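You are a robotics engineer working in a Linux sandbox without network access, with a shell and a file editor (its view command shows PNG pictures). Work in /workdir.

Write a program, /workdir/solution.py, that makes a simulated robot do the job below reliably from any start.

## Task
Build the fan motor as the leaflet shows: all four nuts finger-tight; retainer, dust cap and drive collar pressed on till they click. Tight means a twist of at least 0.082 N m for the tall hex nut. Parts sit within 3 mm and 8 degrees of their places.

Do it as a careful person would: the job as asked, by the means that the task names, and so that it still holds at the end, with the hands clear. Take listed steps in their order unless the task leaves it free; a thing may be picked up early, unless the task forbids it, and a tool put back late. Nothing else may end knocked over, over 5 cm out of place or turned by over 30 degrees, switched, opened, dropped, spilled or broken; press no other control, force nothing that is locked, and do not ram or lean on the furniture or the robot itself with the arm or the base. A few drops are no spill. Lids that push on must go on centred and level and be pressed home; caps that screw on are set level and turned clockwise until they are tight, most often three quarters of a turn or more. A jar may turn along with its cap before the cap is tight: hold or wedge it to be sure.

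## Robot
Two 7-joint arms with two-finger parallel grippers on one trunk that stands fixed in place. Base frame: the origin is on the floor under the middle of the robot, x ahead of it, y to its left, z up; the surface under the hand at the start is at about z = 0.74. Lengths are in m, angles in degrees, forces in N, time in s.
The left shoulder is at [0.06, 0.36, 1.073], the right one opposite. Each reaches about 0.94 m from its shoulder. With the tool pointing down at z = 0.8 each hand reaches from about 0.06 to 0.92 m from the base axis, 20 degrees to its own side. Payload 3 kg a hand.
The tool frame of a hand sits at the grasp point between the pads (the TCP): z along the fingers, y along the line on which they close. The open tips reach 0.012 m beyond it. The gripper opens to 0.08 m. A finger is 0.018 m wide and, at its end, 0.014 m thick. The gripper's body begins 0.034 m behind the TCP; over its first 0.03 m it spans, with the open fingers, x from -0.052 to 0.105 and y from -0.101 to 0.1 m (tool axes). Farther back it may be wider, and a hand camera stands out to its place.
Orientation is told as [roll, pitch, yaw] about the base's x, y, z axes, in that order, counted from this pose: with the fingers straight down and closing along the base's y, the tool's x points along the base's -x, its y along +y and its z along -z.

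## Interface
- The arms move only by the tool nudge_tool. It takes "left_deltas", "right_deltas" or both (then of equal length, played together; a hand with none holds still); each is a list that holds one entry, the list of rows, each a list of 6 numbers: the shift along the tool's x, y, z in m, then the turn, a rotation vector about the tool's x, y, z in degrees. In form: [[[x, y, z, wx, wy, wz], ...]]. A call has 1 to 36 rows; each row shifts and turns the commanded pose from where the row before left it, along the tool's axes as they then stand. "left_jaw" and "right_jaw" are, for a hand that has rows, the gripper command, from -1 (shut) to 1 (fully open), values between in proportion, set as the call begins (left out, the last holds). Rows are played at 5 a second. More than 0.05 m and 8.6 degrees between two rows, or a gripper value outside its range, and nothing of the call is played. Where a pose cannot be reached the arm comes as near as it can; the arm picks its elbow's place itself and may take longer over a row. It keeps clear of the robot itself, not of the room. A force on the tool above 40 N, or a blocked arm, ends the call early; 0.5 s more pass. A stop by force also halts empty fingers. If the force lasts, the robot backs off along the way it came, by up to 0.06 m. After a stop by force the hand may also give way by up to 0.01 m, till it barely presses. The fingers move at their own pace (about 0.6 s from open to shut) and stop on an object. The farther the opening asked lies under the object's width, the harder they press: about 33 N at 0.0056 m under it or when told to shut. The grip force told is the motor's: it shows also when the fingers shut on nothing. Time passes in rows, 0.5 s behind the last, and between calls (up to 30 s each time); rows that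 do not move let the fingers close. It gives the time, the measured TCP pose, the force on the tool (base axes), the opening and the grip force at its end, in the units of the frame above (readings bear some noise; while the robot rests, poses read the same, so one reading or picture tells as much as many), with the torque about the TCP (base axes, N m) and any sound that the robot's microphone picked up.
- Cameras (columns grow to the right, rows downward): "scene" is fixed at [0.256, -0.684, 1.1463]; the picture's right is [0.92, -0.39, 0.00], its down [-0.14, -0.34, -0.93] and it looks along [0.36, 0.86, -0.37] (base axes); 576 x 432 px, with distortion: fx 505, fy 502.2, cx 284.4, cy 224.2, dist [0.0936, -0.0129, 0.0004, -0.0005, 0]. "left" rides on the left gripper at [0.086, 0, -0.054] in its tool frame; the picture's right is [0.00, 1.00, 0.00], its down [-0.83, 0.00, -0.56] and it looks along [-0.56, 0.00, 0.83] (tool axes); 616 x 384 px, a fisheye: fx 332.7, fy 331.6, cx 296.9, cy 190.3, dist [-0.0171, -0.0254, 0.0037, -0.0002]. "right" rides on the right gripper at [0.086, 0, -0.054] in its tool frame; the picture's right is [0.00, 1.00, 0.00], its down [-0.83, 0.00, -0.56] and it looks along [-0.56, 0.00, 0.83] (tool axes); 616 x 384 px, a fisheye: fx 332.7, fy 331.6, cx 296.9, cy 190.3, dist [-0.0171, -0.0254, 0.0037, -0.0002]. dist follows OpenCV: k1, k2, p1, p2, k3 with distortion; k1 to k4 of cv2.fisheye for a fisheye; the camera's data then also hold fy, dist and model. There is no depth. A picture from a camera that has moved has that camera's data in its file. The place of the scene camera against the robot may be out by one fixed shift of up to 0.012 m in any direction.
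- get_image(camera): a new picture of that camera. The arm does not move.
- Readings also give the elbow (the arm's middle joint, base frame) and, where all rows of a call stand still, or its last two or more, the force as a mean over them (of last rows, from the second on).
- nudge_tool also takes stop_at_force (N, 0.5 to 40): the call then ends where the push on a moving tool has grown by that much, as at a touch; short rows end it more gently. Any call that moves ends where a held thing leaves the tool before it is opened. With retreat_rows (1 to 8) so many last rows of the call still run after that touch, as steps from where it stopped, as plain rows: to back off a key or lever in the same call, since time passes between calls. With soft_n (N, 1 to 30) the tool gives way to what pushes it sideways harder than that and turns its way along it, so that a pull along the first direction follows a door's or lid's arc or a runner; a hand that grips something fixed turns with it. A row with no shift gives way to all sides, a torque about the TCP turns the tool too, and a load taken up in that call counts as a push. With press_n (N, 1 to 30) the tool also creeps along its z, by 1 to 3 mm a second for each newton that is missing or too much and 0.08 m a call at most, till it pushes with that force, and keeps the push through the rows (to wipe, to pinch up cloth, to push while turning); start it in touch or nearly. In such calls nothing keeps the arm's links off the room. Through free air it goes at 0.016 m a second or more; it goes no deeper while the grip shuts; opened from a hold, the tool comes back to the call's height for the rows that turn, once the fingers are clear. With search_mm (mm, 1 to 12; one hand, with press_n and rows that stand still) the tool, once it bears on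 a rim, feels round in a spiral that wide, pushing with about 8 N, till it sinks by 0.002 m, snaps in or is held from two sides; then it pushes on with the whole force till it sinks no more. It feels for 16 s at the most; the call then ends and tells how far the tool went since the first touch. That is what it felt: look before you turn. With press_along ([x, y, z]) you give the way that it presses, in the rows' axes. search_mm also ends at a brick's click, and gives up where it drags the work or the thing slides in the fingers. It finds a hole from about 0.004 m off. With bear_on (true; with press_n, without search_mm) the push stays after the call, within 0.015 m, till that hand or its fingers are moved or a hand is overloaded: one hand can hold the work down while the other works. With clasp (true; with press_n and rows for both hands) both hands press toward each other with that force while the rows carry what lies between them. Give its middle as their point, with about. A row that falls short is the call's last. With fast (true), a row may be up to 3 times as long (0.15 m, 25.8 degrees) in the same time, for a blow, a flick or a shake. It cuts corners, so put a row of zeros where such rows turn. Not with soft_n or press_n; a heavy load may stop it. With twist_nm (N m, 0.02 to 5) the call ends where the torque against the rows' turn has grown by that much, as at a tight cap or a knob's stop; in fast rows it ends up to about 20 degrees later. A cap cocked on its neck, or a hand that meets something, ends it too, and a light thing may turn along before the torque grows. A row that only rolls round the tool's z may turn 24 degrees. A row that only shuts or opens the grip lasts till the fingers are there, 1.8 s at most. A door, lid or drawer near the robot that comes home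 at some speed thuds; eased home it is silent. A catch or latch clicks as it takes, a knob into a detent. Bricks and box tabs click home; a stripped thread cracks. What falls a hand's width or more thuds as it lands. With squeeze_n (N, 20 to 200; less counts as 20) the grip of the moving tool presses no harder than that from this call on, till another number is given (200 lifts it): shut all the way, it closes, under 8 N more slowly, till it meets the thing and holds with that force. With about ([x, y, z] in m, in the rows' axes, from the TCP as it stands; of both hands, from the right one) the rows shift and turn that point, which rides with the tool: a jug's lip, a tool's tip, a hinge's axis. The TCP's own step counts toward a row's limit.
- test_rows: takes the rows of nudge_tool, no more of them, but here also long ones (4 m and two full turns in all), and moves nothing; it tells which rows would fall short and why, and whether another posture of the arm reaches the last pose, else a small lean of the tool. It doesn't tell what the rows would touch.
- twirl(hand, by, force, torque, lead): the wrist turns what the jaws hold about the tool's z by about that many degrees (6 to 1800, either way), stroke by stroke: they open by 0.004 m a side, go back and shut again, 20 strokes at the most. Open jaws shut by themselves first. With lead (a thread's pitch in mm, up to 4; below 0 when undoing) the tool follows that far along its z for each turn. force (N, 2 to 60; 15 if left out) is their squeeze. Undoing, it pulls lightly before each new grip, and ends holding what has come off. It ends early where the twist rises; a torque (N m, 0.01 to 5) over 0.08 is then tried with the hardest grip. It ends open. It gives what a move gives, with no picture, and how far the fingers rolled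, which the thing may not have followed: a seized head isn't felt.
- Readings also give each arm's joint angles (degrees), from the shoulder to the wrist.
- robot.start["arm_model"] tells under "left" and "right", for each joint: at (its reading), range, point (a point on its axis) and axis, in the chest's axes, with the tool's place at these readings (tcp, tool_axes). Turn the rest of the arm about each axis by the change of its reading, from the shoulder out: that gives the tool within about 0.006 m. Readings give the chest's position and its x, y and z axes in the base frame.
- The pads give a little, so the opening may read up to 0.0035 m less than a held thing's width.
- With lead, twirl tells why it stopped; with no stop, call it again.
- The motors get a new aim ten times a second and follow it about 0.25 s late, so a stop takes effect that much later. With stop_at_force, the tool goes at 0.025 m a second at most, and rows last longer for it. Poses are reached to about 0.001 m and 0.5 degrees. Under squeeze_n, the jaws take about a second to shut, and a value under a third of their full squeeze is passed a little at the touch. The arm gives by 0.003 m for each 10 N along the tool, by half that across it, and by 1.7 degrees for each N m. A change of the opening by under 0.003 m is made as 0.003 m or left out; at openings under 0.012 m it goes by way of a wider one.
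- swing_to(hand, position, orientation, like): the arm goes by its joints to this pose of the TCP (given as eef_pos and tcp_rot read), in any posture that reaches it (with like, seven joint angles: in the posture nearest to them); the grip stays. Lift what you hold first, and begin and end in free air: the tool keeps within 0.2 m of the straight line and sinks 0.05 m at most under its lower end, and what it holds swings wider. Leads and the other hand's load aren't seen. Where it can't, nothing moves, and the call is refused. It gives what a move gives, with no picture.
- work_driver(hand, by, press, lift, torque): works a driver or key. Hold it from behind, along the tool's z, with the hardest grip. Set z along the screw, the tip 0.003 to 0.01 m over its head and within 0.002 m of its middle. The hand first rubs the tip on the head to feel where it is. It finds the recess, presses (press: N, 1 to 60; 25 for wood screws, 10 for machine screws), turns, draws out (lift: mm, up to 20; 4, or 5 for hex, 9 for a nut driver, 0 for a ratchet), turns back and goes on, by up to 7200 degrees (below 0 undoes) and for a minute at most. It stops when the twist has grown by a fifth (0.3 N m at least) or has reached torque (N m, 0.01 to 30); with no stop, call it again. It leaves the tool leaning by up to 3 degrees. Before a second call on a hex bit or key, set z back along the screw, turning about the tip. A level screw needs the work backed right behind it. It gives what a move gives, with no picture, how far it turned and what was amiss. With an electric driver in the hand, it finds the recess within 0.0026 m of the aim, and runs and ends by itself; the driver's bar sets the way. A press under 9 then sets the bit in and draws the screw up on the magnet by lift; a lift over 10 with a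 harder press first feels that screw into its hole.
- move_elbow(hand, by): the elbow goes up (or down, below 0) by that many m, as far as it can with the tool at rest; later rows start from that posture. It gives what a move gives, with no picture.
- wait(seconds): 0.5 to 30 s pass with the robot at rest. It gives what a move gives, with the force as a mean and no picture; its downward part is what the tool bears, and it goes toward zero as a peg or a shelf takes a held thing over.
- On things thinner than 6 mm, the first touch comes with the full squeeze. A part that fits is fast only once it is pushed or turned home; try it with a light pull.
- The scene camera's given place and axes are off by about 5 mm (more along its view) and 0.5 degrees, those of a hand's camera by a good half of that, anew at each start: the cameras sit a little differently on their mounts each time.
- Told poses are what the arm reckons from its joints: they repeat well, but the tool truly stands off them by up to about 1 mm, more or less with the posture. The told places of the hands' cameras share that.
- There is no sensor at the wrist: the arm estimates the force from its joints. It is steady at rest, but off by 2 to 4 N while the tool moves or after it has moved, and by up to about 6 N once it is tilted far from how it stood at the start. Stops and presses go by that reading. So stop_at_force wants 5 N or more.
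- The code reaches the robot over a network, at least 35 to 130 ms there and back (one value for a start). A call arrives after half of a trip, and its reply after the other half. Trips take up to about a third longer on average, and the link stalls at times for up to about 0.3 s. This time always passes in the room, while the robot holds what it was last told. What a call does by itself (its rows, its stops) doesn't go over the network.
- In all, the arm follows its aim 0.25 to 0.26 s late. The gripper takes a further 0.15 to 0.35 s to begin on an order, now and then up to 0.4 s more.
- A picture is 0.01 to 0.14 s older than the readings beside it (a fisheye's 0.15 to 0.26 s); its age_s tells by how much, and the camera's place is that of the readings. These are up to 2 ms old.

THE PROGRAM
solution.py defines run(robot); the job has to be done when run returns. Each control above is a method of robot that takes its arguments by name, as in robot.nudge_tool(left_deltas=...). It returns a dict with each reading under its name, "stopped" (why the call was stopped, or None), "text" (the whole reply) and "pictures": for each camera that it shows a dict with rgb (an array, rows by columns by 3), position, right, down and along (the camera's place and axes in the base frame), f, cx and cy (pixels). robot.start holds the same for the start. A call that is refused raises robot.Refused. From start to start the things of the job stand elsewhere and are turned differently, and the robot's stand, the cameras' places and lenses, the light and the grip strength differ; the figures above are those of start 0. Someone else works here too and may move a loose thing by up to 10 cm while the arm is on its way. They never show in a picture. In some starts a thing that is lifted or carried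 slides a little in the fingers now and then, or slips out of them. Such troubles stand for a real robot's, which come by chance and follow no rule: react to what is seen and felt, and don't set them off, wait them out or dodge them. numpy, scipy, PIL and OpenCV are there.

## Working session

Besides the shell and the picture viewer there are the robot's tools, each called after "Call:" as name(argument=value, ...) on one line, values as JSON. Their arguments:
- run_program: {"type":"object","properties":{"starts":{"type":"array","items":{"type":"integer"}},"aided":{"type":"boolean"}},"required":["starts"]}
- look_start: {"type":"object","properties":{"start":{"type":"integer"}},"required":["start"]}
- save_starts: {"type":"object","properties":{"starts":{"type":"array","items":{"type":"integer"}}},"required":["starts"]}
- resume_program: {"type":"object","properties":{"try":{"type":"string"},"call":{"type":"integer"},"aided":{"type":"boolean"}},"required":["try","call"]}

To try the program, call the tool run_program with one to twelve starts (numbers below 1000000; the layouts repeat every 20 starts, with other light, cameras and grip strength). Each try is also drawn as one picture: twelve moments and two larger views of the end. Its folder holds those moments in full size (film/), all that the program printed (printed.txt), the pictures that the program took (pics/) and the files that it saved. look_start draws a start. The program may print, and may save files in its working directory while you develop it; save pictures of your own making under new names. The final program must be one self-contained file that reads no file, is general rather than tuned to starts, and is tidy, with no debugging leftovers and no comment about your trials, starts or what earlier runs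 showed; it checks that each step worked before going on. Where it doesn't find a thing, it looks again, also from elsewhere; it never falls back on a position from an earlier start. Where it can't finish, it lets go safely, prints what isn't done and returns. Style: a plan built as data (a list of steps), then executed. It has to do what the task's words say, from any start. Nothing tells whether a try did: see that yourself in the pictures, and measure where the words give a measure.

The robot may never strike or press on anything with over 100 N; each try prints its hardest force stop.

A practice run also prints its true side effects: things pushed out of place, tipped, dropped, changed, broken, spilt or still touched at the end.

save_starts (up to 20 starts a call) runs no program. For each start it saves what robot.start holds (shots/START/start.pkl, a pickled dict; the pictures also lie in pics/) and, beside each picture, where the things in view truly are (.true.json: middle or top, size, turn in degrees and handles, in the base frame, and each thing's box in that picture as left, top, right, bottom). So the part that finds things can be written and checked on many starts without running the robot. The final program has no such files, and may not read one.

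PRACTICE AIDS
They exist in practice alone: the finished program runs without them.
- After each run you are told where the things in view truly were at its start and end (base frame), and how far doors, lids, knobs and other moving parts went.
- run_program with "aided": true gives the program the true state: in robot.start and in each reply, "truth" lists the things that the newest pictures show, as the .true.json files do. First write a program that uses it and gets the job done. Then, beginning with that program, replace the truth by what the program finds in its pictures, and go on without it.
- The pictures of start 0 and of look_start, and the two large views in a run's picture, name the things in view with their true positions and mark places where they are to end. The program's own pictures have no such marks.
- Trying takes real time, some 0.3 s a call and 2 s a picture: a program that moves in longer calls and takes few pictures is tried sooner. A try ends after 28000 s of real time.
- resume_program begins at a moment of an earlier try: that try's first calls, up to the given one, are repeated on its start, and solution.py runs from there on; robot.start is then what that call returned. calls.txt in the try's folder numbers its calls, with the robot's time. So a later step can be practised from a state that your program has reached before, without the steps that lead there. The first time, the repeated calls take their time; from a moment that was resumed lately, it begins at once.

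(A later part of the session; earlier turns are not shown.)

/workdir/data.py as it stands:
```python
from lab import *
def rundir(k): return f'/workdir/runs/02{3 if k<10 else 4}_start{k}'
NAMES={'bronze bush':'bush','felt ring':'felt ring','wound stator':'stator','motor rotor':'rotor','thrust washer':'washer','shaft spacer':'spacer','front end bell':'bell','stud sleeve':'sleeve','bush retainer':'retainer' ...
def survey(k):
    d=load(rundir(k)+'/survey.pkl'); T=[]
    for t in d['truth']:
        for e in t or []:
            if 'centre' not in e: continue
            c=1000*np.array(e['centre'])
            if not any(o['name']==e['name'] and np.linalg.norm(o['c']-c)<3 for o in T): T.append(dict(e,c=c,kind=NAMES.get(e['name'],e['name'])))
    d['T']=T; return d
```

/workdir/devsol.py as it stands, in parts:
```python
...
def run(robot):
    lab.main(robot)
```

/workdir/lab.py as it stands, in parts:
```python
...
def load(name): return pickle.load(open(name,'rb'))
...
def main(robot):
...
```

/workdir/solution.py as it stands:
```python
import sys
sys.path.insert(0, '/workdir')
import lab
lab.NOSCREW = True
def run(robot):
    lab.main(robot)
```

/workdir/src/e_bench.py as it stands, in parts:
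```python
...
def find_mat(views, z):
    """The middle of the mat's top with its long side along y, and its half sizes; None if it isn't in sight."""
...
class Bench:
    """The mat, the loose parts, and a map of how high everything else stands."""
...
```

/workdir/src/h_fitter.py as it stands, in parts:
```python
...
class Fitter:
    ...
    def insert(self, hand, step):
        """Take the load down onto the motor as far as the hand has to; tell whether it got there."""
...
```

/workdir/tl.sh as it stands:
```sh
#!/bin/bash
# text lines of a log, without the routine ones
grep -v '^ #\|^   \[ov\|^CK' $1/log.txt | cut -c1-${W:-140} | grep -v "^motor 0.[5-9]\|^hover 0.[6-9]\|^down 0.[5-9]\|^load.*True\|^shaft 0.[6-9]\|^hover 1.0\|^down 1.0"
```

```bash
cd /workdir; cat > t16.py <<'E'
from data import *
import cProfile,pstats
cv2.setNumThreads(1)
d=load('v/s3.pkl'); B=Bench(*find_mat(d['views'],748))
cProfile.run("B.survey(d['views'],{n:K.count for n,K in KINDS.items()})",'/tmp/p')
pstats.Stats('/tmp/p').sort_stats('cumtime').print_stats(22)
E
python3 t16.py | cut -c1-150 | tail -26
```

```text
   ncalls  tottime  percall  cumtime  percall filename:lineno(function)
        1    0.000    0.000   64.515   64.515 {built-in method builtins.exec}
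        1    0.000    0.000   64.515   64.515 <string>:1(<module>)
        1    0.042    0.042   64.515   64.515 /workdir/src/e_bench.py:175(survey)
      394    0.030    0.000   61.681    0.157 /workdir/src/e_bench.py:161(try_part)
     2879    2.580    0.001   40.179    0.014 /workdir/src/c_vision.py:103(sweep)
    13347    0.245    0.000   23.639    0.002 /workdir/src/c_vision.py:79(steps)
      385    0.005    0.000   19.228    0.050 /workdir/src/e_bench.py:74(fit_loose)
      751    0.971    0.001   19.208    0.026 /workdir/src/c_vision.py:124(fit)
    13347    0.479    0.000   18.527    0.001 {built-in method builtins.sum}
    53388    5.811    0.000   18.048    0.000 /workdir/src/c_vision.py:82(<genexpr>)
    13347    0.407    0.000   17.509    0.001 /workdir/src/c_vision.py:68(outline)
    64020    8.765    0.000   13.232    0.000 /workdir/src/c_vision.py:33(project)
    80127    0.264    0.000   12.849    0.000 /workdir/src/c_vision.py:97(sample)
    80127   11.766    0.000   11.766    0.000 {remap}
    28769    0.255    0.000   11.565    0.000 /workdir/src/a_geometry.py:170(hides)
   106801    7.538    0.000   11.072    0.000 /workdir/src/a_geometry.py:127(blocks)
    13347    0.365    0.000   10.707    0.001 /workdir/src/a_geometry.py:177(edges)
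   358650    8.540    0.000    8.540    0.000 {method 'reduce' of 'numpy.ufunc' objects}
     7635    1.030    0.000    6.573    0.001 /workdir/src/c_vision.py:86(nearest_edges)
   169193    2.579    0.000    2.615    0.000 /workdir/src/a_geometry.py:61(into)
    45113    0.940    0.000    2.050    0.000 /workdir/src/a_geometry.py:116(edges)
```

```bash
cd /workdir; cat > devsol.py <<'E'
import sys
sys.path.insert(0, '/workdir')
import lab
def run(robot):
    lab.main(robot)
E
cp devsol.py solution.py; ls resume.txt; python3 -c "import lab"; python3 t14.py 3 18
```

```text
3 77s stator/0 l; rotor/0 l; spacer/90 l; sleeve/0 l; sleeve/0 l; sleeve/0 r; sleeve/0 r; nut/0 r; nut/0 r; nut/0 r; nut/0 r; felt ring/0 r; collar/0 l
18 50s spacer/0 l; sleeve/0 l; sleeve/90 l; nut/90 r
ls: cannot access 'resume.txt': No such file or directory
```

Call:
run_program(starts=[22,23,27,28,29,31,32,34,35,37,38,39])

```text
start 22: the program ran to its end; ended at 710 s after 528 calls; force stops 0; side effects: none; picture: runs/031_start22/film.png
truly, at the start (base frame, m): bronze bush middle [0.789, -0.034, 0.755], turned -96.0 degrees; felt ring middle [0.514, 0.035, 0.752], turned -98.0 degrees; bronze bush middle [0.597, -0.133, 0.755], turned 33.0 degrees; felt ring middle [0.568, -0.448, 0.749], turned -73.0 degrees; wound stator middle [0.8, -0.211, 0.765], turned 140.0 degrees; motor rotor middle [0.889, 0.072, 0.753], turned 85.0 degrees; thrust washer middle [0.547, 0.25, 0.757], turned -90.0 degrees; shaft spacer middle [0.693, 0.335, 0.755], turned -144.0 degrees; front end bell middle [0.677, -0.2, 0.762], turned -90.0 degrees; stud sleeve middle [0.795, -0.089, 0.757], turned -52.0 degrees; stud sleeve middle [0.805, -0.281, 0.757], turned -158.0 degrees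; stud sleeve middle [0.729, -0.247, 0.757], turned 16.0 degrees; stud sleeve middle [0.763, -0.409, 0.757], turned 12.0 degrees; bush retainer middle [0.756, 0.013, 0.753], turned -131.0 degrees; tall hex nut middle [0.657, -0.427, 0.754], turned -109.0 degrees; tall hex nut middle [0.57, -0.345, 0.754], turned 31.0 degrees
truly, at the end (base frame, m): bronze bush middle [0.57, 0.012, 0.755], turned -88.0 degrees; felt ring middle [0.686, -0.05, 0.761], turned -98.0 degrees; bronze bush middle [0.686, -0.05, 0.76], turned 21.0 degrees; felt ring middle [0.568, -0.448, 0.749], turned -72.0 degrees; wound stator middle [0.8, -0.211, 0.765], turned 140.0 degrees; motor rotor middle [0.889, 0.072, 0.753], turned 85.0 degrees; thrust washer middle [0.547, 0.25, 0.757], turned -90.0 degrees; shaft spacer middle [0.693, 0.335, 0.755], turned -144.0 degrees; front end bell middle [0.677, -0.2, 0.762], turned -90.0 degrees; stud sleeve middle [0.795, -0.089, 0.757], turned -52.0 degrees; stud sleeve middle [0.805, -0.281, 0.757], turned -158.0 degrees; stud sleeve middle [0.729, -0.247, 0.757], turned 16.0 degrees; stud sleeve middle [0.763, -0.409, 0.757], turned 12.0 degrees; bush retainer middle [0.632, 0.071, 0.753], turned 88.0 degrees; tall hex nut middle [0.657, -0.427, 0.754], turned -109.0 degrees; tall hex nut middle [0.57, -0.345, 0.754], turned 31.0 degrees
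Stopped: the retainer could not be put on. Not done: retainer, stator, rotor, washer, spacer, sleeve, sleeve, sleeve, sleeve, bell, nut, nut, nut, nut, bush, felt ring, cap, collar.

start 23: the program ran to its end; ended at 1739 s after 5232 calls; force stops 0; side effects: none; picture: runs/031_start23/film.png
truly, at the start (base frame, m): bronze bush middle [0.531, 0.345, 0.755], turned -117.0 degrees; felt ring middle [0.782, 0.357, 0.752], turned -28.0 degrees; bronze bush middle [0.624, 0.33, 0.755], turned -102.0 degrees; felt ring middle [0.699, -0.105, 0.752], turned -1.0 degrees; wound stator middle [0.806, 0.232, 0.765], turned -155.0 degrees; motor rotor middle [0.801, 0.098, 0.801], turned 44.0 degrees; thrust washer middle [0.547, 0.45, 0.757], turned -90.0 degrees; shaft spacer middle [0.462, 0.437, 0.746], turned -95.0 degrees; front end bell middle [0.677, 0.0, 0.762], turned -90.0 degrees; stud sleeve middle [0.841, 0.169, 0.749], turned -65.0 degrees; stud sleeve middle [0.754, 0.116, 0.757], turned 31.0 degrees; stud sleeve middle [0.799, -0.022, 0.757], turned 122.0 degrees; stud sleeve middle [0.609, -0.215, 0.757], turned -136.0 degrees; bush retainer middle [0.709, 0.338, 0.753], turned 166.0 degrees; tall hex nut middle [0.584, -0.118, 0.754], turned -31.0 degrees; tall hex nut middle [0.841, -0.058, 0.746], turned 37.0 degrees
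truly, at the end (base frame, m): bronze bush middle [0.531, 0.345, 0.755], turned -117.0 degrees; felt ring middle [0.699, -0.105, 0.752], turned -1.0 degrees; wound stator middle [0.687, 0.149, 0.781], turned -90.0 degrees; motor rotor middle [0.687, 0.15, 0.806], turned 45.0 degrees; front end bell middle [0.687, 0.15, 0.815], turned -1.0 degrees; stud sleeve middle [0.664, 0.127, 0.799], turned -45.0 degrees; stud sleeve middle [0.71, 0.173, 0.799], turned 27.0 degrees; stud sleeve middle [0.711, 0.126, 0.799], turned 123.0 degrees; stud sleeve middle [0.531, 0.131, 0.757], turned -165.0 degrees; tall hex nut middle [0.584, -0.118, 0.754], turned -31.0 degrees; tall hex nut middle [0.841, -0.058, 0.746], turned 37.0 degrees; tall hex nut middle [0.528, 0.085, 0.754], turned -144.0 degrees; tall hex nut middle [0.73, -0.149, 0.754], turned 45.0 degrees; dust cap middle [0.526, -0.018, 0.753], turned -126.0 degrees; drive collar middle [0.629, 0.171, 0.753], turned 77.0 degrees
Stopped: no nut could be taken. Not done: nut, nut, nut, nut, bush, felt ring, cap, collar.

start 27: the program ran to its end; ended at 2183 s after 1391 calls; force stops 0; side effects: none; picture: runs/031_start27/film.png
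truly, at the start (base frame, m): bronze bush middle [0.68, 0.201, 0.755], turned 64.0 degrees; felt ring middle [0.445, 0.487, 0.752], turned -99.0 degrees; bronze bush middle [0.572, 0.185, 0.755], turned 134.0 degrees; felt ring middle [0.649, -0.03, 0.752], turned -150.0 degrees; wound stator middle [0.539, 0.287, 0.765], turned 142.0 degrees; motor rotor middle [0.513, 0.361, 0.801], turned 12.0 degrees; thrust washer middle [0.447, 0.4, 0.757], turned -90.0 degrees; shaft spacer middle [0.406, 0.34, 0.755], turned 129.0 degrees; front end bell middle [0.577, -0.05, 0.762], turned -90.0 degrees; stud sleeve middle [0.704, 0.113, 0.757], turned -18.0 degrees; stud sleeve middle [0.386, 0.055, 0.757], turned 73.0 degrees; stud sleeve middle [0.408, -0.182, 0.757], turned 110.0 degrees; stud sleeve middle [0.493, -0.013, 0.757], turned 23.0 degrees; bush retainer middle [0.634, 0.429, 0.753], turned -71.0 degrees; tall hex nut middle [0.673, -0.255, 0.754], turned -132.0 degrees; tall hex nut middle [0.666, -0.097, 0.754], turned -16.0 degrees
truly, at the end (base frame, m): wound stator middle [0.582, 0.097, 0.781], turned 83.0 degrees; motor rotor middle [0.582, 0.097, 0.806], turned 8.0 degrees; thrust washer middle [0.583, 0.097, 0.792], turned -90.0 degrees; shaft spacer middle [0.583, 0.097, 0.801], turned 108.0 degrees; front end bell middle [0.582, 0.097, 0.815], turned -97.0 degrees; stud sleeve middle [0.607, 0.117, 0.799], turned 7.0 degrees; stud sleeve middle [0.602, 0.072, 0.799], turned 65.0 degrees; stud sleeve middle [0.562, 0.122, 0.799], turned 104.0 degrees; stud sleeve middle [0.556, 0.077, 0.799], turned 15.0 degrees; tall hex nut middle [0.602, 0.072, 0.82], turned -18.0 degrees; tall hex nut middle [0.608, 0.117, 0.82], turned -44.0 degrees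; tall hex nut middle [0.557, 0.077, 0.82], turned 19.0 degrees; tall hex nut middle [0.562, 0.123, 0.82], turned 105.0 degrees; dust cap middle [0.582, 0.097, 0.825], turned -42.0 degrees; drive collar middle [0.582, 0.097, 0.836], turned -90.0 degrees; purple plug middle [0.643, 0.591, 0.746], turned 90.0 degrees
The motor is built.

start 28: the program ran to its end; ended at 1425 s after 1006 calls; force stops 0; side effects: none; picture: runs/031_start28/film.png
truly, at the start (base frame, m): bronze bush middle [0.527, 0.014, 0.755], turned -179.0 degrees; felt ring middle [0.567, 0.347, 0.752], turned -105.0 degrees; bronze bush middle [0.574, -0.3, 0.755], turned -146.0 degrees; felt ring middle [0.381, 0.095, 0.752], turned -61.0 degrees; wound stator middle [0.505, 0.15, 0.765], turned -165.0 degrees; motor rotor middle [0.684, 0.248, 0.801], turned 8.0 degrees; thrust washer middle [0.447, 0.35, 0.757], turned -90.0 degrees; shaft spacer middle [0.368, 0.336, 0.747], turned -1.0 degrees; front end bell middle [0.577, -0.1, 0.762], turned -90.0 degrees; stud sleeve middle [0.709, -0.107, 0.757], turned -152.0 degrees; stud sleeve middle [0.691, -0.007, 0.757], turned -133.0 degrees; stud sleeve middle [0.66, -0.248, 0.757], turned -21.0 degrees; stud sleeve middle [0.678, 0.066, 0.757], turned -20.0 degrees; bush retainer middle [0.43, 0.411, 0.753], turned -153.0 degrees; tall hex nut middle [0.496, -0.255, 0.754], turned 128.0 degrees; tall hex nut middle [0.454, -0.339, 0.754], turned 180.0 degrees
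truly, at the end (base frame, m): felt ring middle [0.567, 0.347, 0.752], turned -105.0 degrees; bronze bush middle [0.574, -0.3, 0.755], turned -146.0 degrees; wound stator middle [0.587, 0.049, 0.781], turned -180.0 degrees; motor rotor middle [0.587, 0.05, 0.806], turned 10.0 degrees; thrust washer middle [0.587, 0.049, 0.792], turned -90.0 degrees; front end bell middle [0.586, 0.05, 0.815], turned -90.0 degrees; stud sleeve middle [0.61, 0.026, 0.799], turned -153.0 degrees; stud sleeve middle [0.564, 0.026, 0.799], turned -132.0 degrees; stud sleeve middle [0.564, 0.072, 0.799], turned -52.0 degrees; tall hex nut middle [0.496, -0.255, 0.754], turned 128.0 degrees; tall hex nut middle [0.454, -0.339, 0.754], turned 180.0 degrees; tall hex nut middle [0.593, 0.191, 0.754], turned -166.0 degrees; tall hex nut middle [0.66, 0.147, 0.754], turned 91.0 degrees; dust cap middle [0.457, 0.033, 0.753], turned 54.0 degrees; drive collar middle [0.635, -0.201, 0.753], turned 63.0 degrees; purple plug middle [0.643, 0.541, 0.746], turned 90.0 degrees
Stopped: the nut could not be put on. Not done: nut, nut, nut, nut, bush, felt ring, cap, collar.

start 29: the program ran to its end; ended at 3262 s after 2009 calls; force stops 0; side effects: none; picture: runs/031_start29/film.png
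truly, at the start (base frame, m): bronze bush middle [0.412, 0.317, 0.747], turned 95.0 degrees; felt ring middle [0.752, 0.291, 0.752], turned 68.0 degrees; bronze bush middle [0.548, 0.213, 0.755], turned 9.0 degrees; felt ring middle [0.481, 0.099, 0.752], turned -167.0 degrees; wound stator middle [0.445, 0.021, 0.765], turned 31.0 degrees; motor rotor middle [0.612, 0.295, 0.801], turned -158.0 degrees; thrust washer middle [0.497, 0.4, 0.757], turned -90.0 degrees; shaft spacer middle [0.602, 0.193, 0.755], turned 117.0 degrees; front end bell middle [0.627, -0.05, 0.762], turned -90.0 degrees; stud sleeve middle [0.665, -0.243, 0.757], turned -109.0 degrees; stud sleeve middle [0.501, -0.206, 0.757], turned 126.0 degrees; stud sleeve middle [0.556, -0.053, 0.757], turned -20.0 degrees; stud sleeve middle [0.509, 0.044, 0.757], turned -115.0 degrees; bush retainer middle [0.736, 0.108, 0.753], turned 42.0 degrees; tall hex nut middle [0.79, 0.006, 0.746], turned -97.0 degrees; tall hex nut middle [0.757, -0.099, 0.754], turned 90.0 degrees
truly, at the end (base frame, m): bronze bush middle [0.643, 0.106, 0.821], turned 92.0 degrees; felt ring middle [0.643, 0.106, 0.822], turned 68.0 degrees; wound stator middle [0.644, 0.106, 0.781], turned -4.0 degrees; motor rotor middle [0.643, 0.106, 0.806], turned -169.0 degrees; front end bell middle [0.643, 0.106, 0.815], turned -94.0 degrees; stud sleeve middle [0.622, 0.13, 0.799], turned -114.0 degrees; stud sleeve middle [0.665, 0.081, 0.799], turned 119.0 degrees; stud sleeve middle [0.619, 0.084, 0.799], turned -25.0 degrees; stud sleeve middle [0.668, 0.127, 0.799], turned -119.0 degrees; tall hex nut middle [0.668, 0.127, 0.82], turned -41.0 degrees; tall hex nut middle [0.665, 0.081, 0.82], turned -137.0 degrees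; tall hex nut middle [0.622, 0.13, 0.82], turned -10.0 degrees; tall hex nut middle [0.619, 0.084, 0.82], turned 138.0 degrees; dust cap middle [0.643, 0.106, 0.825], turned -107.0 degrees; drive collar middle [0.643, 0.106, 0.836], turned 72.0 degrees; purple plug middle [0.693, 0.591, 0.746], turned 90.0 degrees
The motor is built.

start 31: the program ran to its end; ended at 2135 s after 1303 calls; force stops 0; side effects: none; picture: runs/031_start31/film.png
truly, at the start (base frame, m): bronze bush middle [0.75, 0.044, 0.755], turned -38.0 degrees; felt ring middle [0.438, 0.16, 0.752], turned 46.0 degrees; bronze bush middle [0.545, 0.009, 0.755], turned 132.0 degrees; felt ring middle [0.444, 0.224, 0.752], turned -80.0 degrees; wound stator middle [0.554, 0.293, 0.765], turned -134.0 degrees; motor rotor middle [0.622, 0.552, 0.793], turned 52.0 degrees; thrust washer middle [0.497, 0.45, 0.757], turned -90.0 degrees; shaft spacer middle [0.529, 0.224, 0.755], turned 133.0 degrees; front end bell middle [0.627, 0.0, 0.762], turned -90.0 degrees; stud sleeve middle [0.748, 0.14, 0.757], turned -23.0 degrees; stud sleeve middle [0.509, -0.016, 0.757], turned 99.0 degrees; stud sleeve middle [0.71, 0.092, 0.757], turned 66.0 degrees; stud sleeve middle [0.537, 0.104, 0.757], turned -10.0 degrees; bush retainer middle [0.603, 0.468, 0.753], turned -88.0 degrees; tall hex nut middle [0.416, -0.204, 0.746], turned 92.0 degrees; tall hex nut middle [0.612, -0.187, 0.754], turned -4.0 degrees
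truly, at the end (base frame, m): bronze bush middle [0.635, 0.151, 0.821], turned 127.0 degrees; felt ring middle [0.634, 0.151, 0.822], turned -82.0 degrees; wound stator middle [0.635, 0.151, 0.781], turned -93.0 degrees; motor rotor middle [0.635, 0.151, 0.806], turned 47.0 degrees; shaft spacer middle [0.635, 0.151, 0.801], turned 129.0 degrees; front end bell middle [0.634, 0.151, 0.815], turned -93.0 degrees; stud sleeve middle [0.611, 0.129, 0.799], turned -57.0 degrees; stud sleeve middle [0.613, 0.175, 0.799], turned 96.0 degrees; stud sleeve middle [0.656, 0.127, 0.799], turned -14.0 degrees; tall hex nut middle [0.613, 0.175, 0.82], turned -72.0 degrees; tall hex nut middle [0.61, 0.129, 0.82], turned 79.0 degrees; tall hex nut middle [0.656, 0.127, 0.82], turned 39.0 degrees; tall hex nut middle [0.659, 0.173, 0.82], turned 79.0 degrees; dust cap middle [0.634, 0.151, 0.825], turned 155.0 degrees; drive collar middle [0.635, 0.151, 0.836], turned -7.0 degrees; purple plug middle [0.693, 0.641, 0.746], turned 90.0 degrees
The motor is built.

start 32: the program ran to its end; ended at 2368 s after 1538 calls; force stops 0; side effects: none; picture: runs/031_start32/film.png
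truly, at the start (base frame, m): bronze bush middle [0.44, 0.219, 0.755], turned -179.0 degrees; felt ring middle [0.461, 0.128, 0.752], turned 6.0 degrees; bronze bush middle [0.608, 0.029, 0.755], turned -106.0 degrees; felt ring middle [0.323, -0.157, 0.75], turned 66.0 degrees; wound stator middle [0.602, 0.269, 0.765], turned -112.0 degrees; motor rotor middle [0.496, 0.304, 0.801], turned 150.0 degrees; thrust washer middle [0.397, 0.3, 0.757], turned -90.0 degrees; shaft spacer middle [0.375, 0.261, 0.755], turned 57.0 degrees; front end bell middle [0.527, -0.15, 0.762], turned -90.0 degrees; stud sleeve middle [0.425, -0.024, 0.757], turned -156.0 degrees; stud sleeve middle [0.458, -0.087, 0.757], turned -38.0 degrees; stud sleeve middle [0.65, -0.048, 0.757], turned -165.0 degrees; stud sleeve middle [0.454, -0.202, 0.757], turned 8.0 degrees; bush retainer middle [0.631, 0.077, 0.753], turned 70.0 degrees; tall hex nut middle [0.457, 0.077, 0.754], turned -47.0 degrees; tall hex nut middle [0.529, -0.384, 0.754], turned 65.0 degrees
truly, at the end (base frame, m): bronze bush middle [0.441, 0.22, 0.755], turned -179.0 degrees; felt ring middle [0.324, -0.156, 0.75], turned 65.0 degrees; wound stator middle [0.534, 0.001, 0.781], turned 89.0 degrees; motor rotor middle [0.535, 0.001, 0.806], turned 149.0 degrees; thrust washer middle [0.535, 0.001, 0.792], turned -91.0 degrees; front end bell middle [0.535, 0.001, 0.815], turned -91.0 degrees; stud sleeve middle [0.558, 0.024, 0.799], turned -157.0 degrees; stud sleeve middle [0.512, -0.021, 0.799], turned -38.0 degrees; stud sleeve middle [0.557, -0.022, 0.799], turned -175.0 degrees; stud sleeve middle [0.512, 0.025, 0.799], turned 8.0 degrees; tall hex nut middle [0.558, 0.024, 0.82], turned -157.0 degrees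; tall hex nut middle [0.422, -0.06, 0.754], turned 45.0 degrees; tall hex nut middle [0.512, -0.021, 0.82], turned 25.0 degrees; tall hex nut middle [0.471, -0.388, 0.754], turned 141.0 degrees; dust cap middle [0.628, -0.204, 0.753], turned 35.0 degrees; drive collar middle [0.646, -0.153, 0.753], turned -66.0 degrees
Stopped: the nut could not be put on. Not done: nut, nut, nut, bush, felt ring, cap, collar.

start 34: the program ran to its end; ended at 2421 s after 1568 calls; force stops 0; side effects: none; picture: runs/031_start34/film.png
truly, at the start (base frame, m): bronze bush middle [0.733, 0.295, 0.755], turned -11.0 degrees; felt ring middle [0.513, 0.434, 0.752], turned 104.0 degrees; bronze bush middle [0.793, -0.248, 0.746], turned -84.0 degrees; felt ring middle [0.506, 0.059, 0.752], turned 61.0 degrees; wound stator middle [0.662, 0.195, 0.765], turned -105.0 degrees; motor rotor middle [0.69, 0.365, 0.801], turned -112.0 degrees; thrust washer middle [0.497, 0.35, 0.757], turned -90.0 degrees; shaft spacer middle [0.437, 0.119, 0.755], turned 102.0 degrees; front end bell middle [0.627, -0.1, 0.762], turned -90.0 degrees; stud sleeve middle [0.534, -0.096, 0.757], turned -30.0 degrees; stud sleeve middle [0.438, -0.134, 0.757], turned -87.0 degrees; stud sleeve middle [0.454, -0.321, 0.757], turned 148.0 degrees; stud sleeve middle [0.691, -0.008, 0.757], turned -40.0 degrees; bush retainer middle [0.743, 0.059, 0.753], turned -107.0 degrees; tall hex nut middle [0.695, -0.063, 0.754], turned 36.0 degrees; tall hex nut middle [0.742, -0.305, 0.754], turned -70.0 degrees
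truly, at the end (base frame, m): wound stator middle [0.631, 0.051, 0.781], turned -90.0 degrees; motor rotor middle [0.631, 0.052, 0.807], turned -110.0 degrees; thrust washer middle [0.632, 0.052, 0.792], turned -89.0 degrees; shaft spacer middle [0.631, 0.051, 0.801], turned 92.0 degrees; front end bell middle [0.631, 0.052, 0.815], turned -90.0 degrees; stud sleeve middle [0.654, 0.029, 0.799], turned -87.0 degrees; stud sleeve middle [0.609, 0.074, 0.799], turned 156.0 degrees; stud sleeve middle [0.609, 0.029, 0.799], turned -42.0 degrees; tall hex nut middle [0.654, 0.075, 0.82], turned -37.0 degrees; tall hex nut middle [0.608, 0.075, 0.82], turned 51.0 degrees; tall hex nut middle [0.654, 0.029, 0.82], turned 109.0 degrees; tall hex nut middle [0.608, 0.029, 0.82], turned -156.0 degrees; dust cap middle [0.631, 0.052, 0.825], turned 59.0 degrees; drive collar middle [0.631, 0.052, 0.836], turned 17.0 degrees; purple plug middle [0.693, 0.541, 0.746], turned 90.0 degrees; red plug middle [0.693, 0.583, 0.746], turned 90.0 degrees
The motor is built.

start 35: the program ran to its end; ended at 2159 s after 1378 calls; force stops 0; side effects: none; picture: runs/031_start35/film.png
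truly, at the start (base frame, m): bronze bush middle [0.474, 0.206, 0.755], turned -85.0 degrees; felt ring middle [0.504, 0.164, 0.752], turned -153.0 degrees; bronze bush middle [0.437, 0.066, 0.755], turned 57.0 degrees; felt ring middle [0.462, -0.004, 0.752], turned 129.0 degrees; wound stator middle [0.586, 0.141, 0.765], turned 65.0 degrees; motor rotor middle [0.405, 0.353, 0.793], turned 129.0 degrees; thrust washer middle [0.397, 0.25, 0.757], turned -90.0 degrees; shaft spacer middle [0.366, 0.067, 0.755], turned 160.0 degrees; front end bell middle [0.527, -0.2, 0.762], turned -90.0 degrees; stud sleeve middle [0.62, 0.072, 0.757], turned 117.0 degrees; stud sleeve middle [0.69, -0.353, 0.749], turned -158.0 degrees; stud sleeve middle [0.614, -0.052, 0.757], turned 75.0 degrees; stud sleeve middle [0.481, -0.369, 0.757], turned -99.0 degrees; bush retainer middle [0.572, 0.231, 0.753], turned 117.0 degrees; tall hex nut middle [0.533, -0.434, 0.754], turned 157.0 degrees; tall hex nut middle [0.318, -0.156, 0.746], turned 59.0 degrees
truly, at the end (base frame, m): wound stator middle [0.542, -0.055, 0.781], turned 91.0 degrees; motor rotor middle [0.542, -0.055, 0.806], turned 133.0 degrees; shaft spacer middle [0.542, -0.055, 0.801], turned 161.0 degrees; front end bell middle [0.542, -0.055, 0.815], turned -89.0 degrees; stud sleeve middle [0.52, -0.078, 0.799], turned 116.0 degrees; stud sleeve middle [0.519, -0.032, 0.799], turned -157.0 degrees; stud sleeve middle [0.565, -0.078, 0.799], turned -98.0 degrees; tall hex nut middle [0.519, -0.033, 0.82], turned -68.0 degrees; tall hex nut middle [0.565, -0.032, 0.82], turned 83.0 degrees; tall hex nut middle [0.565, -0.078, 0.82], turned 47.0 degrees; tall hex nut middle [0.519, -0.079, 0.82], turned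 -31.0 degrees; dust cap middle [0.542, -0.055, 0.825], turned -126.0 degrees; drive collar middle [0.542, -0.055, 0.836], turned 150.0 degrees; red plug middle [0.593, 0.483, 0.746], turned 90.0 degrees; purple plug middle [0.593, 0.441, 0.746], turned 90.0 degrees; white plug middle [0.593, 0.525, 0.746], turned 90.0 degrees
The motor is built.

start 37: the program ran to its end; ended at 2046 s after 1286 calls; force stops 0; side effects: none; picture: runs/031_start37/film.png
truly, at the start (base frame, m): bronze bush middle [0.641, 0.34, 0.755], turned -16.0 degrees; felt ring middle [0.432, 0.429, 0.752], turned -143.0 degrees; bronze bush middle [0.507, -0.093, 0.755], turned 131.0 degrees; felt ring middle [0.701, -0.275, 0.752], turned 154.0 degrees; wound stator middle [0.534, 0.182, 0.765], turned 178.0 degrees; motor rotor middle [0.657, 0.154, 0.801], turned 34.0 degrees; thrust washer middle [0.447, 0.35, 0.757], turned -90.0 degrees; shaft spacer middle [0.445, 0.211, 0.755], turned -116.0 degrees; front end bell middle [0.577, -0.1, 0.762], turned -90.0 degrees; stud sleeve middle [0.449, -0.045, 0.757], turned -179.0 degrees; stud sleeve middle [0.501, 0.113, 0.757], turned -154.0 degrees; stud sleeve middle [0.5, -0.266, 0.757], turned 66.0 degrees; stud sleeve middle [0.498, -0.173, 0.757], turned -160.0 degrees; bush retainer middle [0.402, 0.126, 0.753], turned 149.0 degrees; tall hex nut middle [0.445, -0.163, 0.754], turned 6.0 degrees; tall hex nut middle [0.682, -0.051, 0.754], turned -166.0 degrees
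truly, at the end (base frame, m): wound stator middle [0.589, 0.052, 0.781], turned 173.0 degrees; motor rotor middle [0.589, 0.051, 0.806], turned 28.0 degrees; front end bell middle [0.589, 0.052, 0.815], turned -97.0 degrees; stud sleeve middle [0.564, 0.032, 0.799], turned 174.0 degrees; stud sleeve middle [0.57, 0.077, 0.799], turned 60.0 degrees; stud sleeve middle [0.609, 0.026, 0.799], turned -167.0 degrees; tall hex nut middle [0.609, 0.026, 0.82], turned 156.0 degrees; tall hex nut middle [0.615, 0.072, 0.82], turned -45.0 degrees; tall hex nut middle [0.563, 0.032, 0.82], turned 13.0 degrees; tall hex nut middle [0.569, 0.077, 0.82], turned 101.0 degrees; dust cap middle [0.589, 0.052, 0.825], turned 100.0 degrees; drive collar middle [0.589, 0.051, 0.836], turned -56.0 degrees; purple plug middle [0.643, 0.541, 0.746], turned 90.0 degrees; red plug middle [0.643, 0.583, 0.746], turned 90.0 degrees; white plug middle [0.643, 0.625, 0.746], turned 90.0 degrees
The motor is built.

start 38: the program ran to its end; ended at 2346 s after 1506 calls; force stops 0; side effects: none; picture: runs/031_start38/film.png
truly, at the start (base frame, m): bronze bush middle [0.632, 0.073, 0.755], turned -100.0 degrees; felt ring middle [0.563, 0.472, 0.752], turned -40.0 degrees; bronze bush middle [0.346, 0.3, 0.755], turned -73.0 degrees; felt ring middle [0.572, -0.08, 0.752], turned 28.0 degrees; wound stator middle [0.56, 0.264, 0.765], turned 77.0 degrees; motor rotor middle [0.434, 0.093, 0.801], turned -9.0 degrees; thrust washer middle [0.397, 0.45, 0.757], turned -90.0 degrees; shaft spacer middle [0.487, 0.55, 0.747], turned -138.0 degrees; front end bell middle [0.527, 0.0, 0.762], turned -90.0 degrees; stud sleeve middle [0.315, -0.136, 0.746], turned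 -90.0 degrees; stud sleeve middle [0.63, -0.186, 0.757], turned 165.0 degrees; stud sleeve middle [0.586, 0.119, 0.757], turned -29.0 degrees; stud sleeve middle [0.417, -0.108, 0.757], turned -142.0 degrees; bush retainer middle [0.449, 0.366, 0.753], turned -12.0 degrees; tall hex nut middle [0.486, -0.254, 0.746], turned -5.0 degrees; tall hex nut middle [0.4, -0.06, 0.754], turned 105.0 degrees
truly, at the end (base frame, m): wound stator middle [0.538, 0.151, 0.781], turned 86.0 degrees; motor rotor middle [0.538, 0.15, 0.806], turned -19.0 degrees; thrust washer middle [0.538, 0.15, 0.792], turned -97.0 degrees; shaft spacer middle [0.538, 0.15, 0.801], turned -147.0 degrees; front end bell middle [0.538, 0.151, 0.815], turned -94.0 degrees; stud sleeve middle [0.315, -0.136, 0.746], turned -90.0 degrees; stud sleeve middle [0.559, 0.126, 0.799], turned 163.0 degrees; stud sleeve middle [0.514, 0.13, 0.799], turned -146.0 degrees; tall hex nut middle [0.517, 0.176, 0.82], turned 158.0 degrees; tall hex nut middle [0.513, 0.13, 0.82], turned 143.0 degrees; tall hex nut middle [0.563, 0.172, 0.82], turned 21.0 degrees; tall hex nut middle [0.559, 0.126, 0.82], turned -14.0 degrees; dust cap middle [0.538, 0.151, 0.825], turned 161.0 degrees; drive collar middle [0.538, 0.15, 0.836], turned 161.0 degrees; purple plug middle [0.593, 0.641, 0.746], turned 90.0 degrees; red plug middle [0.593, 0.683, 0.746], turned 90.0 degrees
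The motor is built.

start 39: the program ran to its end; ended at 3587 s after 2370 calls; force stops 0; side effects: none; picture: runs/031_start39/film.png
truly, at the start (base frame, m): bronze bush middle [0.571, 0.089, 0.755], turned -145.0 degrees; felt ring middle [0.711, 0.35, 0.752], turned 82.0 degrees; bronze bush middle [0.535, 0.249, 0.755], turned -95.0 degrees; felt ring middle [0.423, 0.208, 0.751], turned -119.0 degrees; wound stator middle [0.441, 0.131, 0.765], turned -21.0 degrees; motor rotor middle [0.463, 0.515, 0.801], turned -43.0 degrees; thrust washer middle [0.497, 0.45, 0.757], turned -90.0 degrees; shaft spacer middle [0.657, 0.391, 0.755], turned 18.0 degrees; front end bell middle [0.627, 0.0, 0.762], turned -90.0 degrees; stud sleeve middle [0.465, 0.023, 0.757], turned -113.0 degrees; stud sleeve middle [0.663, -0.188, 0.757], turned 129.0 degrees; stud sleeve middle [0.767, 0.089, 0.757], turned -54.0 degrees; stud sleeve middle [0.56, -0.143, 0.757], turned 135.0 degrees; bush retainer middle [0.455, 0.342, 0.753], turned -51.0 degrees; tall hex nut middle [0.791, -0.033, 0.746], turned -62.0 degrees; tall hex nut middle [0.714, 0.169, 0.754], turned 155.0 degrees
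truly, at the end (base frame, m): wound stator middle [0.633, 0.148, 0.781], turned -5.0 degrees; motor rotor middle [0.633, 0.149, 0.806], turned -51.0 degrees; shaft spacer middle [0.633, 0.149, 0.801], turned 15.0 degrees; front end bell middle [0.633, 0.148, 0.815], turned -94.0 degrees; stud sleeve middle [0.451, 0.023, 0.754], turned -90.0 degrees; stud sleeve middle [0.613, 0.173, 0.799], turned 123.0 degrees; stud sleeve middle [0.657, 0.169, 0.799], turned -61.0 degrees; stud sleeve middle [0.653, 0.123, 0.799], turned 120.0 degrees; tall hex nut middle [0.654, 0.123, 0.82], turned 44.0 degrees; tall hex nut middle [0.658, 0.169, 0.82], turned -103.0 degrees; tall hex nut middle [0.612, 0.173, 0.82], turned -144.0 degrees; tall hex nut middle [0.608, 0.127, 0.82], turned 41.0 degrees; dust cap middle [0.633, 0.148, 0.825], turned 38.0 degrees; drive collar middle [0.633, 0.149, 0.836], turned 70.0 degrees; purple plug middle [0.693, 0.641, 0.746], turned 90.0 degrees; red plug middle [0.693, 0.683, 0.746], turned 90.0 degrees
The motor is built.
```

```bash
cd /workdir; for k in 38 39 23; do echo == $k; ./tl.sh runs/031_start$k | sed -n '/STEP sleeve/,/STEP bell/p' | cut -c1-125 | grep -v '^peck\|^inventory' | head -48; done
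```

```text
== 38
STEP sleeve 467 760.6 04:06:44
CHOICE sleeve [585.65 119.38 757.54] 0 left [ 0. 20.] False -1.6
PUT [621.6   70.11 757.51] 0 [-0. 20.]
CHOICE sleeve [621.6   70.11 757.51] 0 left [-0.  0.] True 0.0
lowered [ 0.36  0.06 -0.54] [ 1.4 -2.5  0.3] False
find sleeve [0.81, 0.81] [23.29 23.11 41.44] 0.1
STEP sleeve 520 826.8 04:08:29
CHOICE sleeve [ 417.22 -108.04  757.5 ] 0 left [-0.  0.] True 0.0
lowered [ 0.66 -0.19 -1.15] [-0.5 -2.1  0.4] False
find sleeve [0.68, 0.68] [-23.3  -23.02  41.22] -0.2
STEP sleeve 552 869.9 04:09:24
CHOICE sleeve [ 629.76 -185.61  757.51] 0 right [0. 0.] True 0.0
lowered [-0.28 -0.11 -0.64] [0.2 0.1 0.5] False
find sleeve [0.79, 0.79] [ 23.27 -22.85  41.02] -0.3
STEP sleeve 586 919.0 04:10:29
CHOICE sleeve [ 314.37 -135.95  745.98] 90 right [  0. -25.] False 3.5
DROPPED sleeve [ 309.9 -135.   861.3] 0.0
find sleeve [0.6, 0.6] [-23.12  23.16  39.58] -0.0
STEP bell 607 944.1 04:10:52
== 39
STEP sleeve 780 1274.4 04:17:37
CHOICE sleeve [766.35  89.23 757.58] 0 left [0. 0.] True 0.0
lowered [-0.55 -0.25 -0.33] [ 0.8  1.3 -0.6] False
find sleeve [0.82, 0.82] [23.2  22.85 40.64] -0.5
STEP sleeve 811 1315.0 04:18:28
CHOICE sleeve [463.54  22.58 757.58] 0 left [-0.  0.] True 0.0
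DROPPED sleeve [465.2  23.3 809.5] 0.0
find sleeve [0.6, 0.46] [-23.12 -23.08  39.31] -0.5
STEP sleeve 830 1339.6 04:18:50
CHOICE sleeve [ 559.18 -142.8   757.59] 0 right [0. 0.] True 0.0
lowered [ 0.2  -0.2   0.18] [-1.  -0.3  1.6] False
find sleeve [0.79, 0.79] [ 23.21 -23.05  41.12] -0.4
STEP sleeve 866 1384.7 04:19:46
CHOICE sleeve [ 661.9  -187.83  757.59] 0 right [0. 0.] True 0.0
load sleeve 0.85 slid 1.27 [-1.49  0.16 21.01] opening 11.0 33.9 False
PUT [ 640.5  -170.5   757.58] 0 [ 0. -1.]
CHOICE sleeve [ 640.5  -170.5   757.58] 0 right [0. 0.] True 0.0
lowered [ 0.16 -0.12 -0.31] [-1.7  0.   1.3] False
find sleeve [0.73, 0.73] [-22.95  23.28  42.72] -0.1
STEP bell 918 1454.4 04:21:22
== 23
STEP sleeve 418 640.5 04:06:36
CHOICE sleeve [753.4  116.38 757.41] 0 left [-0.  5.] False -1.3
PUT [611.5   30.5  757.41] 0 [-0.  5.]
CHOICE sleeve [611.5   30.5  757.41] 0 left [0. 0.] True 0.0
lowered [-0.02 -0.2   0.45] [ 1.3  1.3 -2.6] False
find sleeve [0.9, 0.9] [23.24 22.89 41.43] -0.1
STEP sleeve 470 707.5 04:08:18
CHOICE sleeve [841.06 168.25 749.39] 0 left [-20. -20.] False -1.6
PUT [711.5  290.5  757.41] 0 [-20. -20.]
CHOICE sleeve [711.5  290.5  757.41] 0 left [-20.   0.] True 0.0
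lowered [-0.1   0.04 -0.34] [ 0.4  0.6 -2.1] False
find sleeve [0.61, 0.61] [-23.32 -22.96  42.05] -0.1
STEP sleeve 521 773.3 04:09:56
CHOICE sleeve [798.59 -21.23 757.41] 0 left [-20. -20.] False -1.6
PUT [611.5   10.5  757.41] 0 [-20. -21.]
CHOICE sleeve [611.5   10.5  757.41] 0 left [0. 0.] True 0.0
lowered [-0.33 -0.09  0.05] [-0.3  0.9 -1.8] False
find sleeve [0.83, 0.83] [ 23.3  -23.12  41.29] -0.1
STEP sleeve 573 840.5 04:11:41
CHOICE sleeve [ 608.72 -214.49  757.41] 0 right [  0. -15.] False -1.7
PUT [551.5  -69.5  757.41] 0 [  0. -16.]
CHOICE sleeve [551.5  -69.5  757.41] 0 right [  0. -15.] False -1.7
CHOICE sleeve [548.69 -70.26 757.41] 0 right [  0. -15.] False -1.7
PUT [591.5   -9.5  757.41] 0 [ -0. -16.]
CHOICE sleeve [591.5   -9.5  757.41] 0 right [  0. -15.] False -1.7
CHOICE sleeve [588.66  -9.5  757.41] 0 right [  0. -15.] False -1.7
PUT [531.5  130.5  757.41] 0 [  0. -16.]
CHOICE sleeve [531.5  130.5  757.41] 0 right [  0. -15.] False -1.7
PUT [531.48 130.88 757.41] 0 [ -0. -15.]
CHOICE sleeve [531.48 130.88 757.41] 0 right [  0. -15.] False -1.7
PUT [532.23 131.35 757.41] 0 [ -0. -15.]
CHOICE sleeve [532.23 131.35 757.41] 0 right [  0. -15.] False -1.7
PUT [532.76 131.46 757.4 ] 0 [ -0. -15.]
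CHOICE sleeve [532.76 131.46 757.4 ] 0 right [  0. -15.] False -1.7
DROPPED sleeve [530.4 131.4 803. ] 0.0
find sleeve [0.51, 0.48] [-23.15  23.04  42.52] -0.2
STEP bell 2060 1159.2 04:24:01
```

```bash
cd /workdir; ./tl.sh runs/031_start22 | cut -c1-125 | head -64
```

```text
calibrate left base 0.82 [687.13 -50.14 747.82] r[-0.01  0.08 -0.08] [-0.43 -0.01 -0.6 ] [-0.21 -0.94  0.21] r[-0.39  0.06 -0
calibrate right base 0.82 [686.54 -49.81 747.22] r[ 0.    0.15 -0.01] [-3.32  1.38  2.27] [1.01 0.53 4.  ] r[-0.23  0.12 -0.0
doubtful [('stator', [799.0, -211.0, 773.0], 0, 33, np.float64(0.89)), ('rotor', [934.0, 476.0, 768.0], 0, -55, np.float64(0.
after [('stator', [799.0, -211.0, 772.0], 0, 178, np.float64(0.85)), ('felt ring', [568.0, -447.0, 748.0], 27, -90, np.float6
inventory Counter({'rotor': 1}) stator 799,-211,772 /0 0.85; bell 676,-200,758 /0 0.68; cap 803,-363,753 /0 0.89; retainer 75
STEP bush 152 229.7 03:53:43
CHOICE bush [788.39 -33.88 754.53] 0 right [-20. -20.] False -0.1
PUT [571.5   10.5  754.52] 0 [-20. -22.]
CHOICE bush [ 596.71 -132.66  754.52] 0 right [0. 0.] True 0.0
peck 9.0 [0 0] [ 0.31 -0.11 -1.02] [0.4 2.6 9.4]
peck 9.0 [0.7 0. ] [ 1.27 -0.34 -3.32] [ 1.2 -1.   2.4]
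lowered [ 1.27 -0.34  0.88] [ 0.  -1.5  5.9] False
find bush [0.91, 0.91] [-0.12  0.02  4.53] -0.0
STEP felt ring 214 346.9 03:56:11
CHOICE felt ring [513.36  35.28 752.04] 0 right [0. 0.] True 0.0
peck 18.7 [0 0] [ 0.09  0.03 -3.52] [ 0.8  0.4 -0.3]
lowered [0.09 0.03 0.08] [1.2 1.6 1.1] False
find felt ring [0.93, 0.93] [-0.01  0.13  8.34] -0.1
STEP retainer 242 385.0 03:56:58
CHOICE retainer [755.82  12.83 752.53] 0 left [-80. -25.] False -0.9
PUT [651.5   90.5  752.52] 0 [-80. -24.]
CHOICE retainer [651.5   90.5  752.52] 0 left [0. 0.] True 0.0
PUT [631.5   70.5  752.52] 0 [45.  1.]
CHOICE retainer [631.5   70.5  752.52] 0 left [-10.   0.] True 0.0
PUT [611.5   50.5  752.52] 0 [-3. -1.]
CHOICE retainer [611.5   50.5  752.52] 0 left [0. 0.] True 0.0
PUT [631.5   70.5  752.52] 0 [45.  1.]
CHOICE retainer [631.5   70.5  752.52] 0 left [-10.   0.] True 0.0
load retainer 0.33 slid 0.9 [ 1.23 -0.36 15.68] opening 28.1 30.8 False
REFIND 0.35 24 [ 3.21  0.39 14.27] r[-125.53 -104.97   23.87]
PUT [611.5   50.5  752.52] 0 [ -3. -22.]
CHOICE retainer [611.5   50.5  752.52] 0 left [0. 0.] True 0.0
PUT [631.5   70.5  752.52] 0 [45.  1.]
CHOICE retainer [631.5   70.5  752.52] 0 left [-10.   0.] True 0.0
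load retainer 0.24 slid 0.36 [ 0.45 -0.4  15.78] opening 28.1 31.0 False
REFIND 0.33 32 [ 4.45 -1.06 15.68] r[-156.56  -45.71   49.68]
PUT [651.5   90.5  752.52] 0 [ -3. -26.]
CHOICE retainer [651.5   90.5  752.52] 0 left [0. 0.] True 0.0
CHOICE retainer [648.23  92.79 752.52] 0 left [0. 0.] True 0.0
load retainer 0.66 slid 1.43 [-1.28 -0.08 16.27] opening 28.1 30.7 False
PUT [611.5   90.5  752.52] 0 [0. 1.]
CHOICE retainer [611.5   90.5  752.52] 0 left [0. 0.] True 0.0
PUT [631.5   70.5  752.52] 0 [45. -0.]
```

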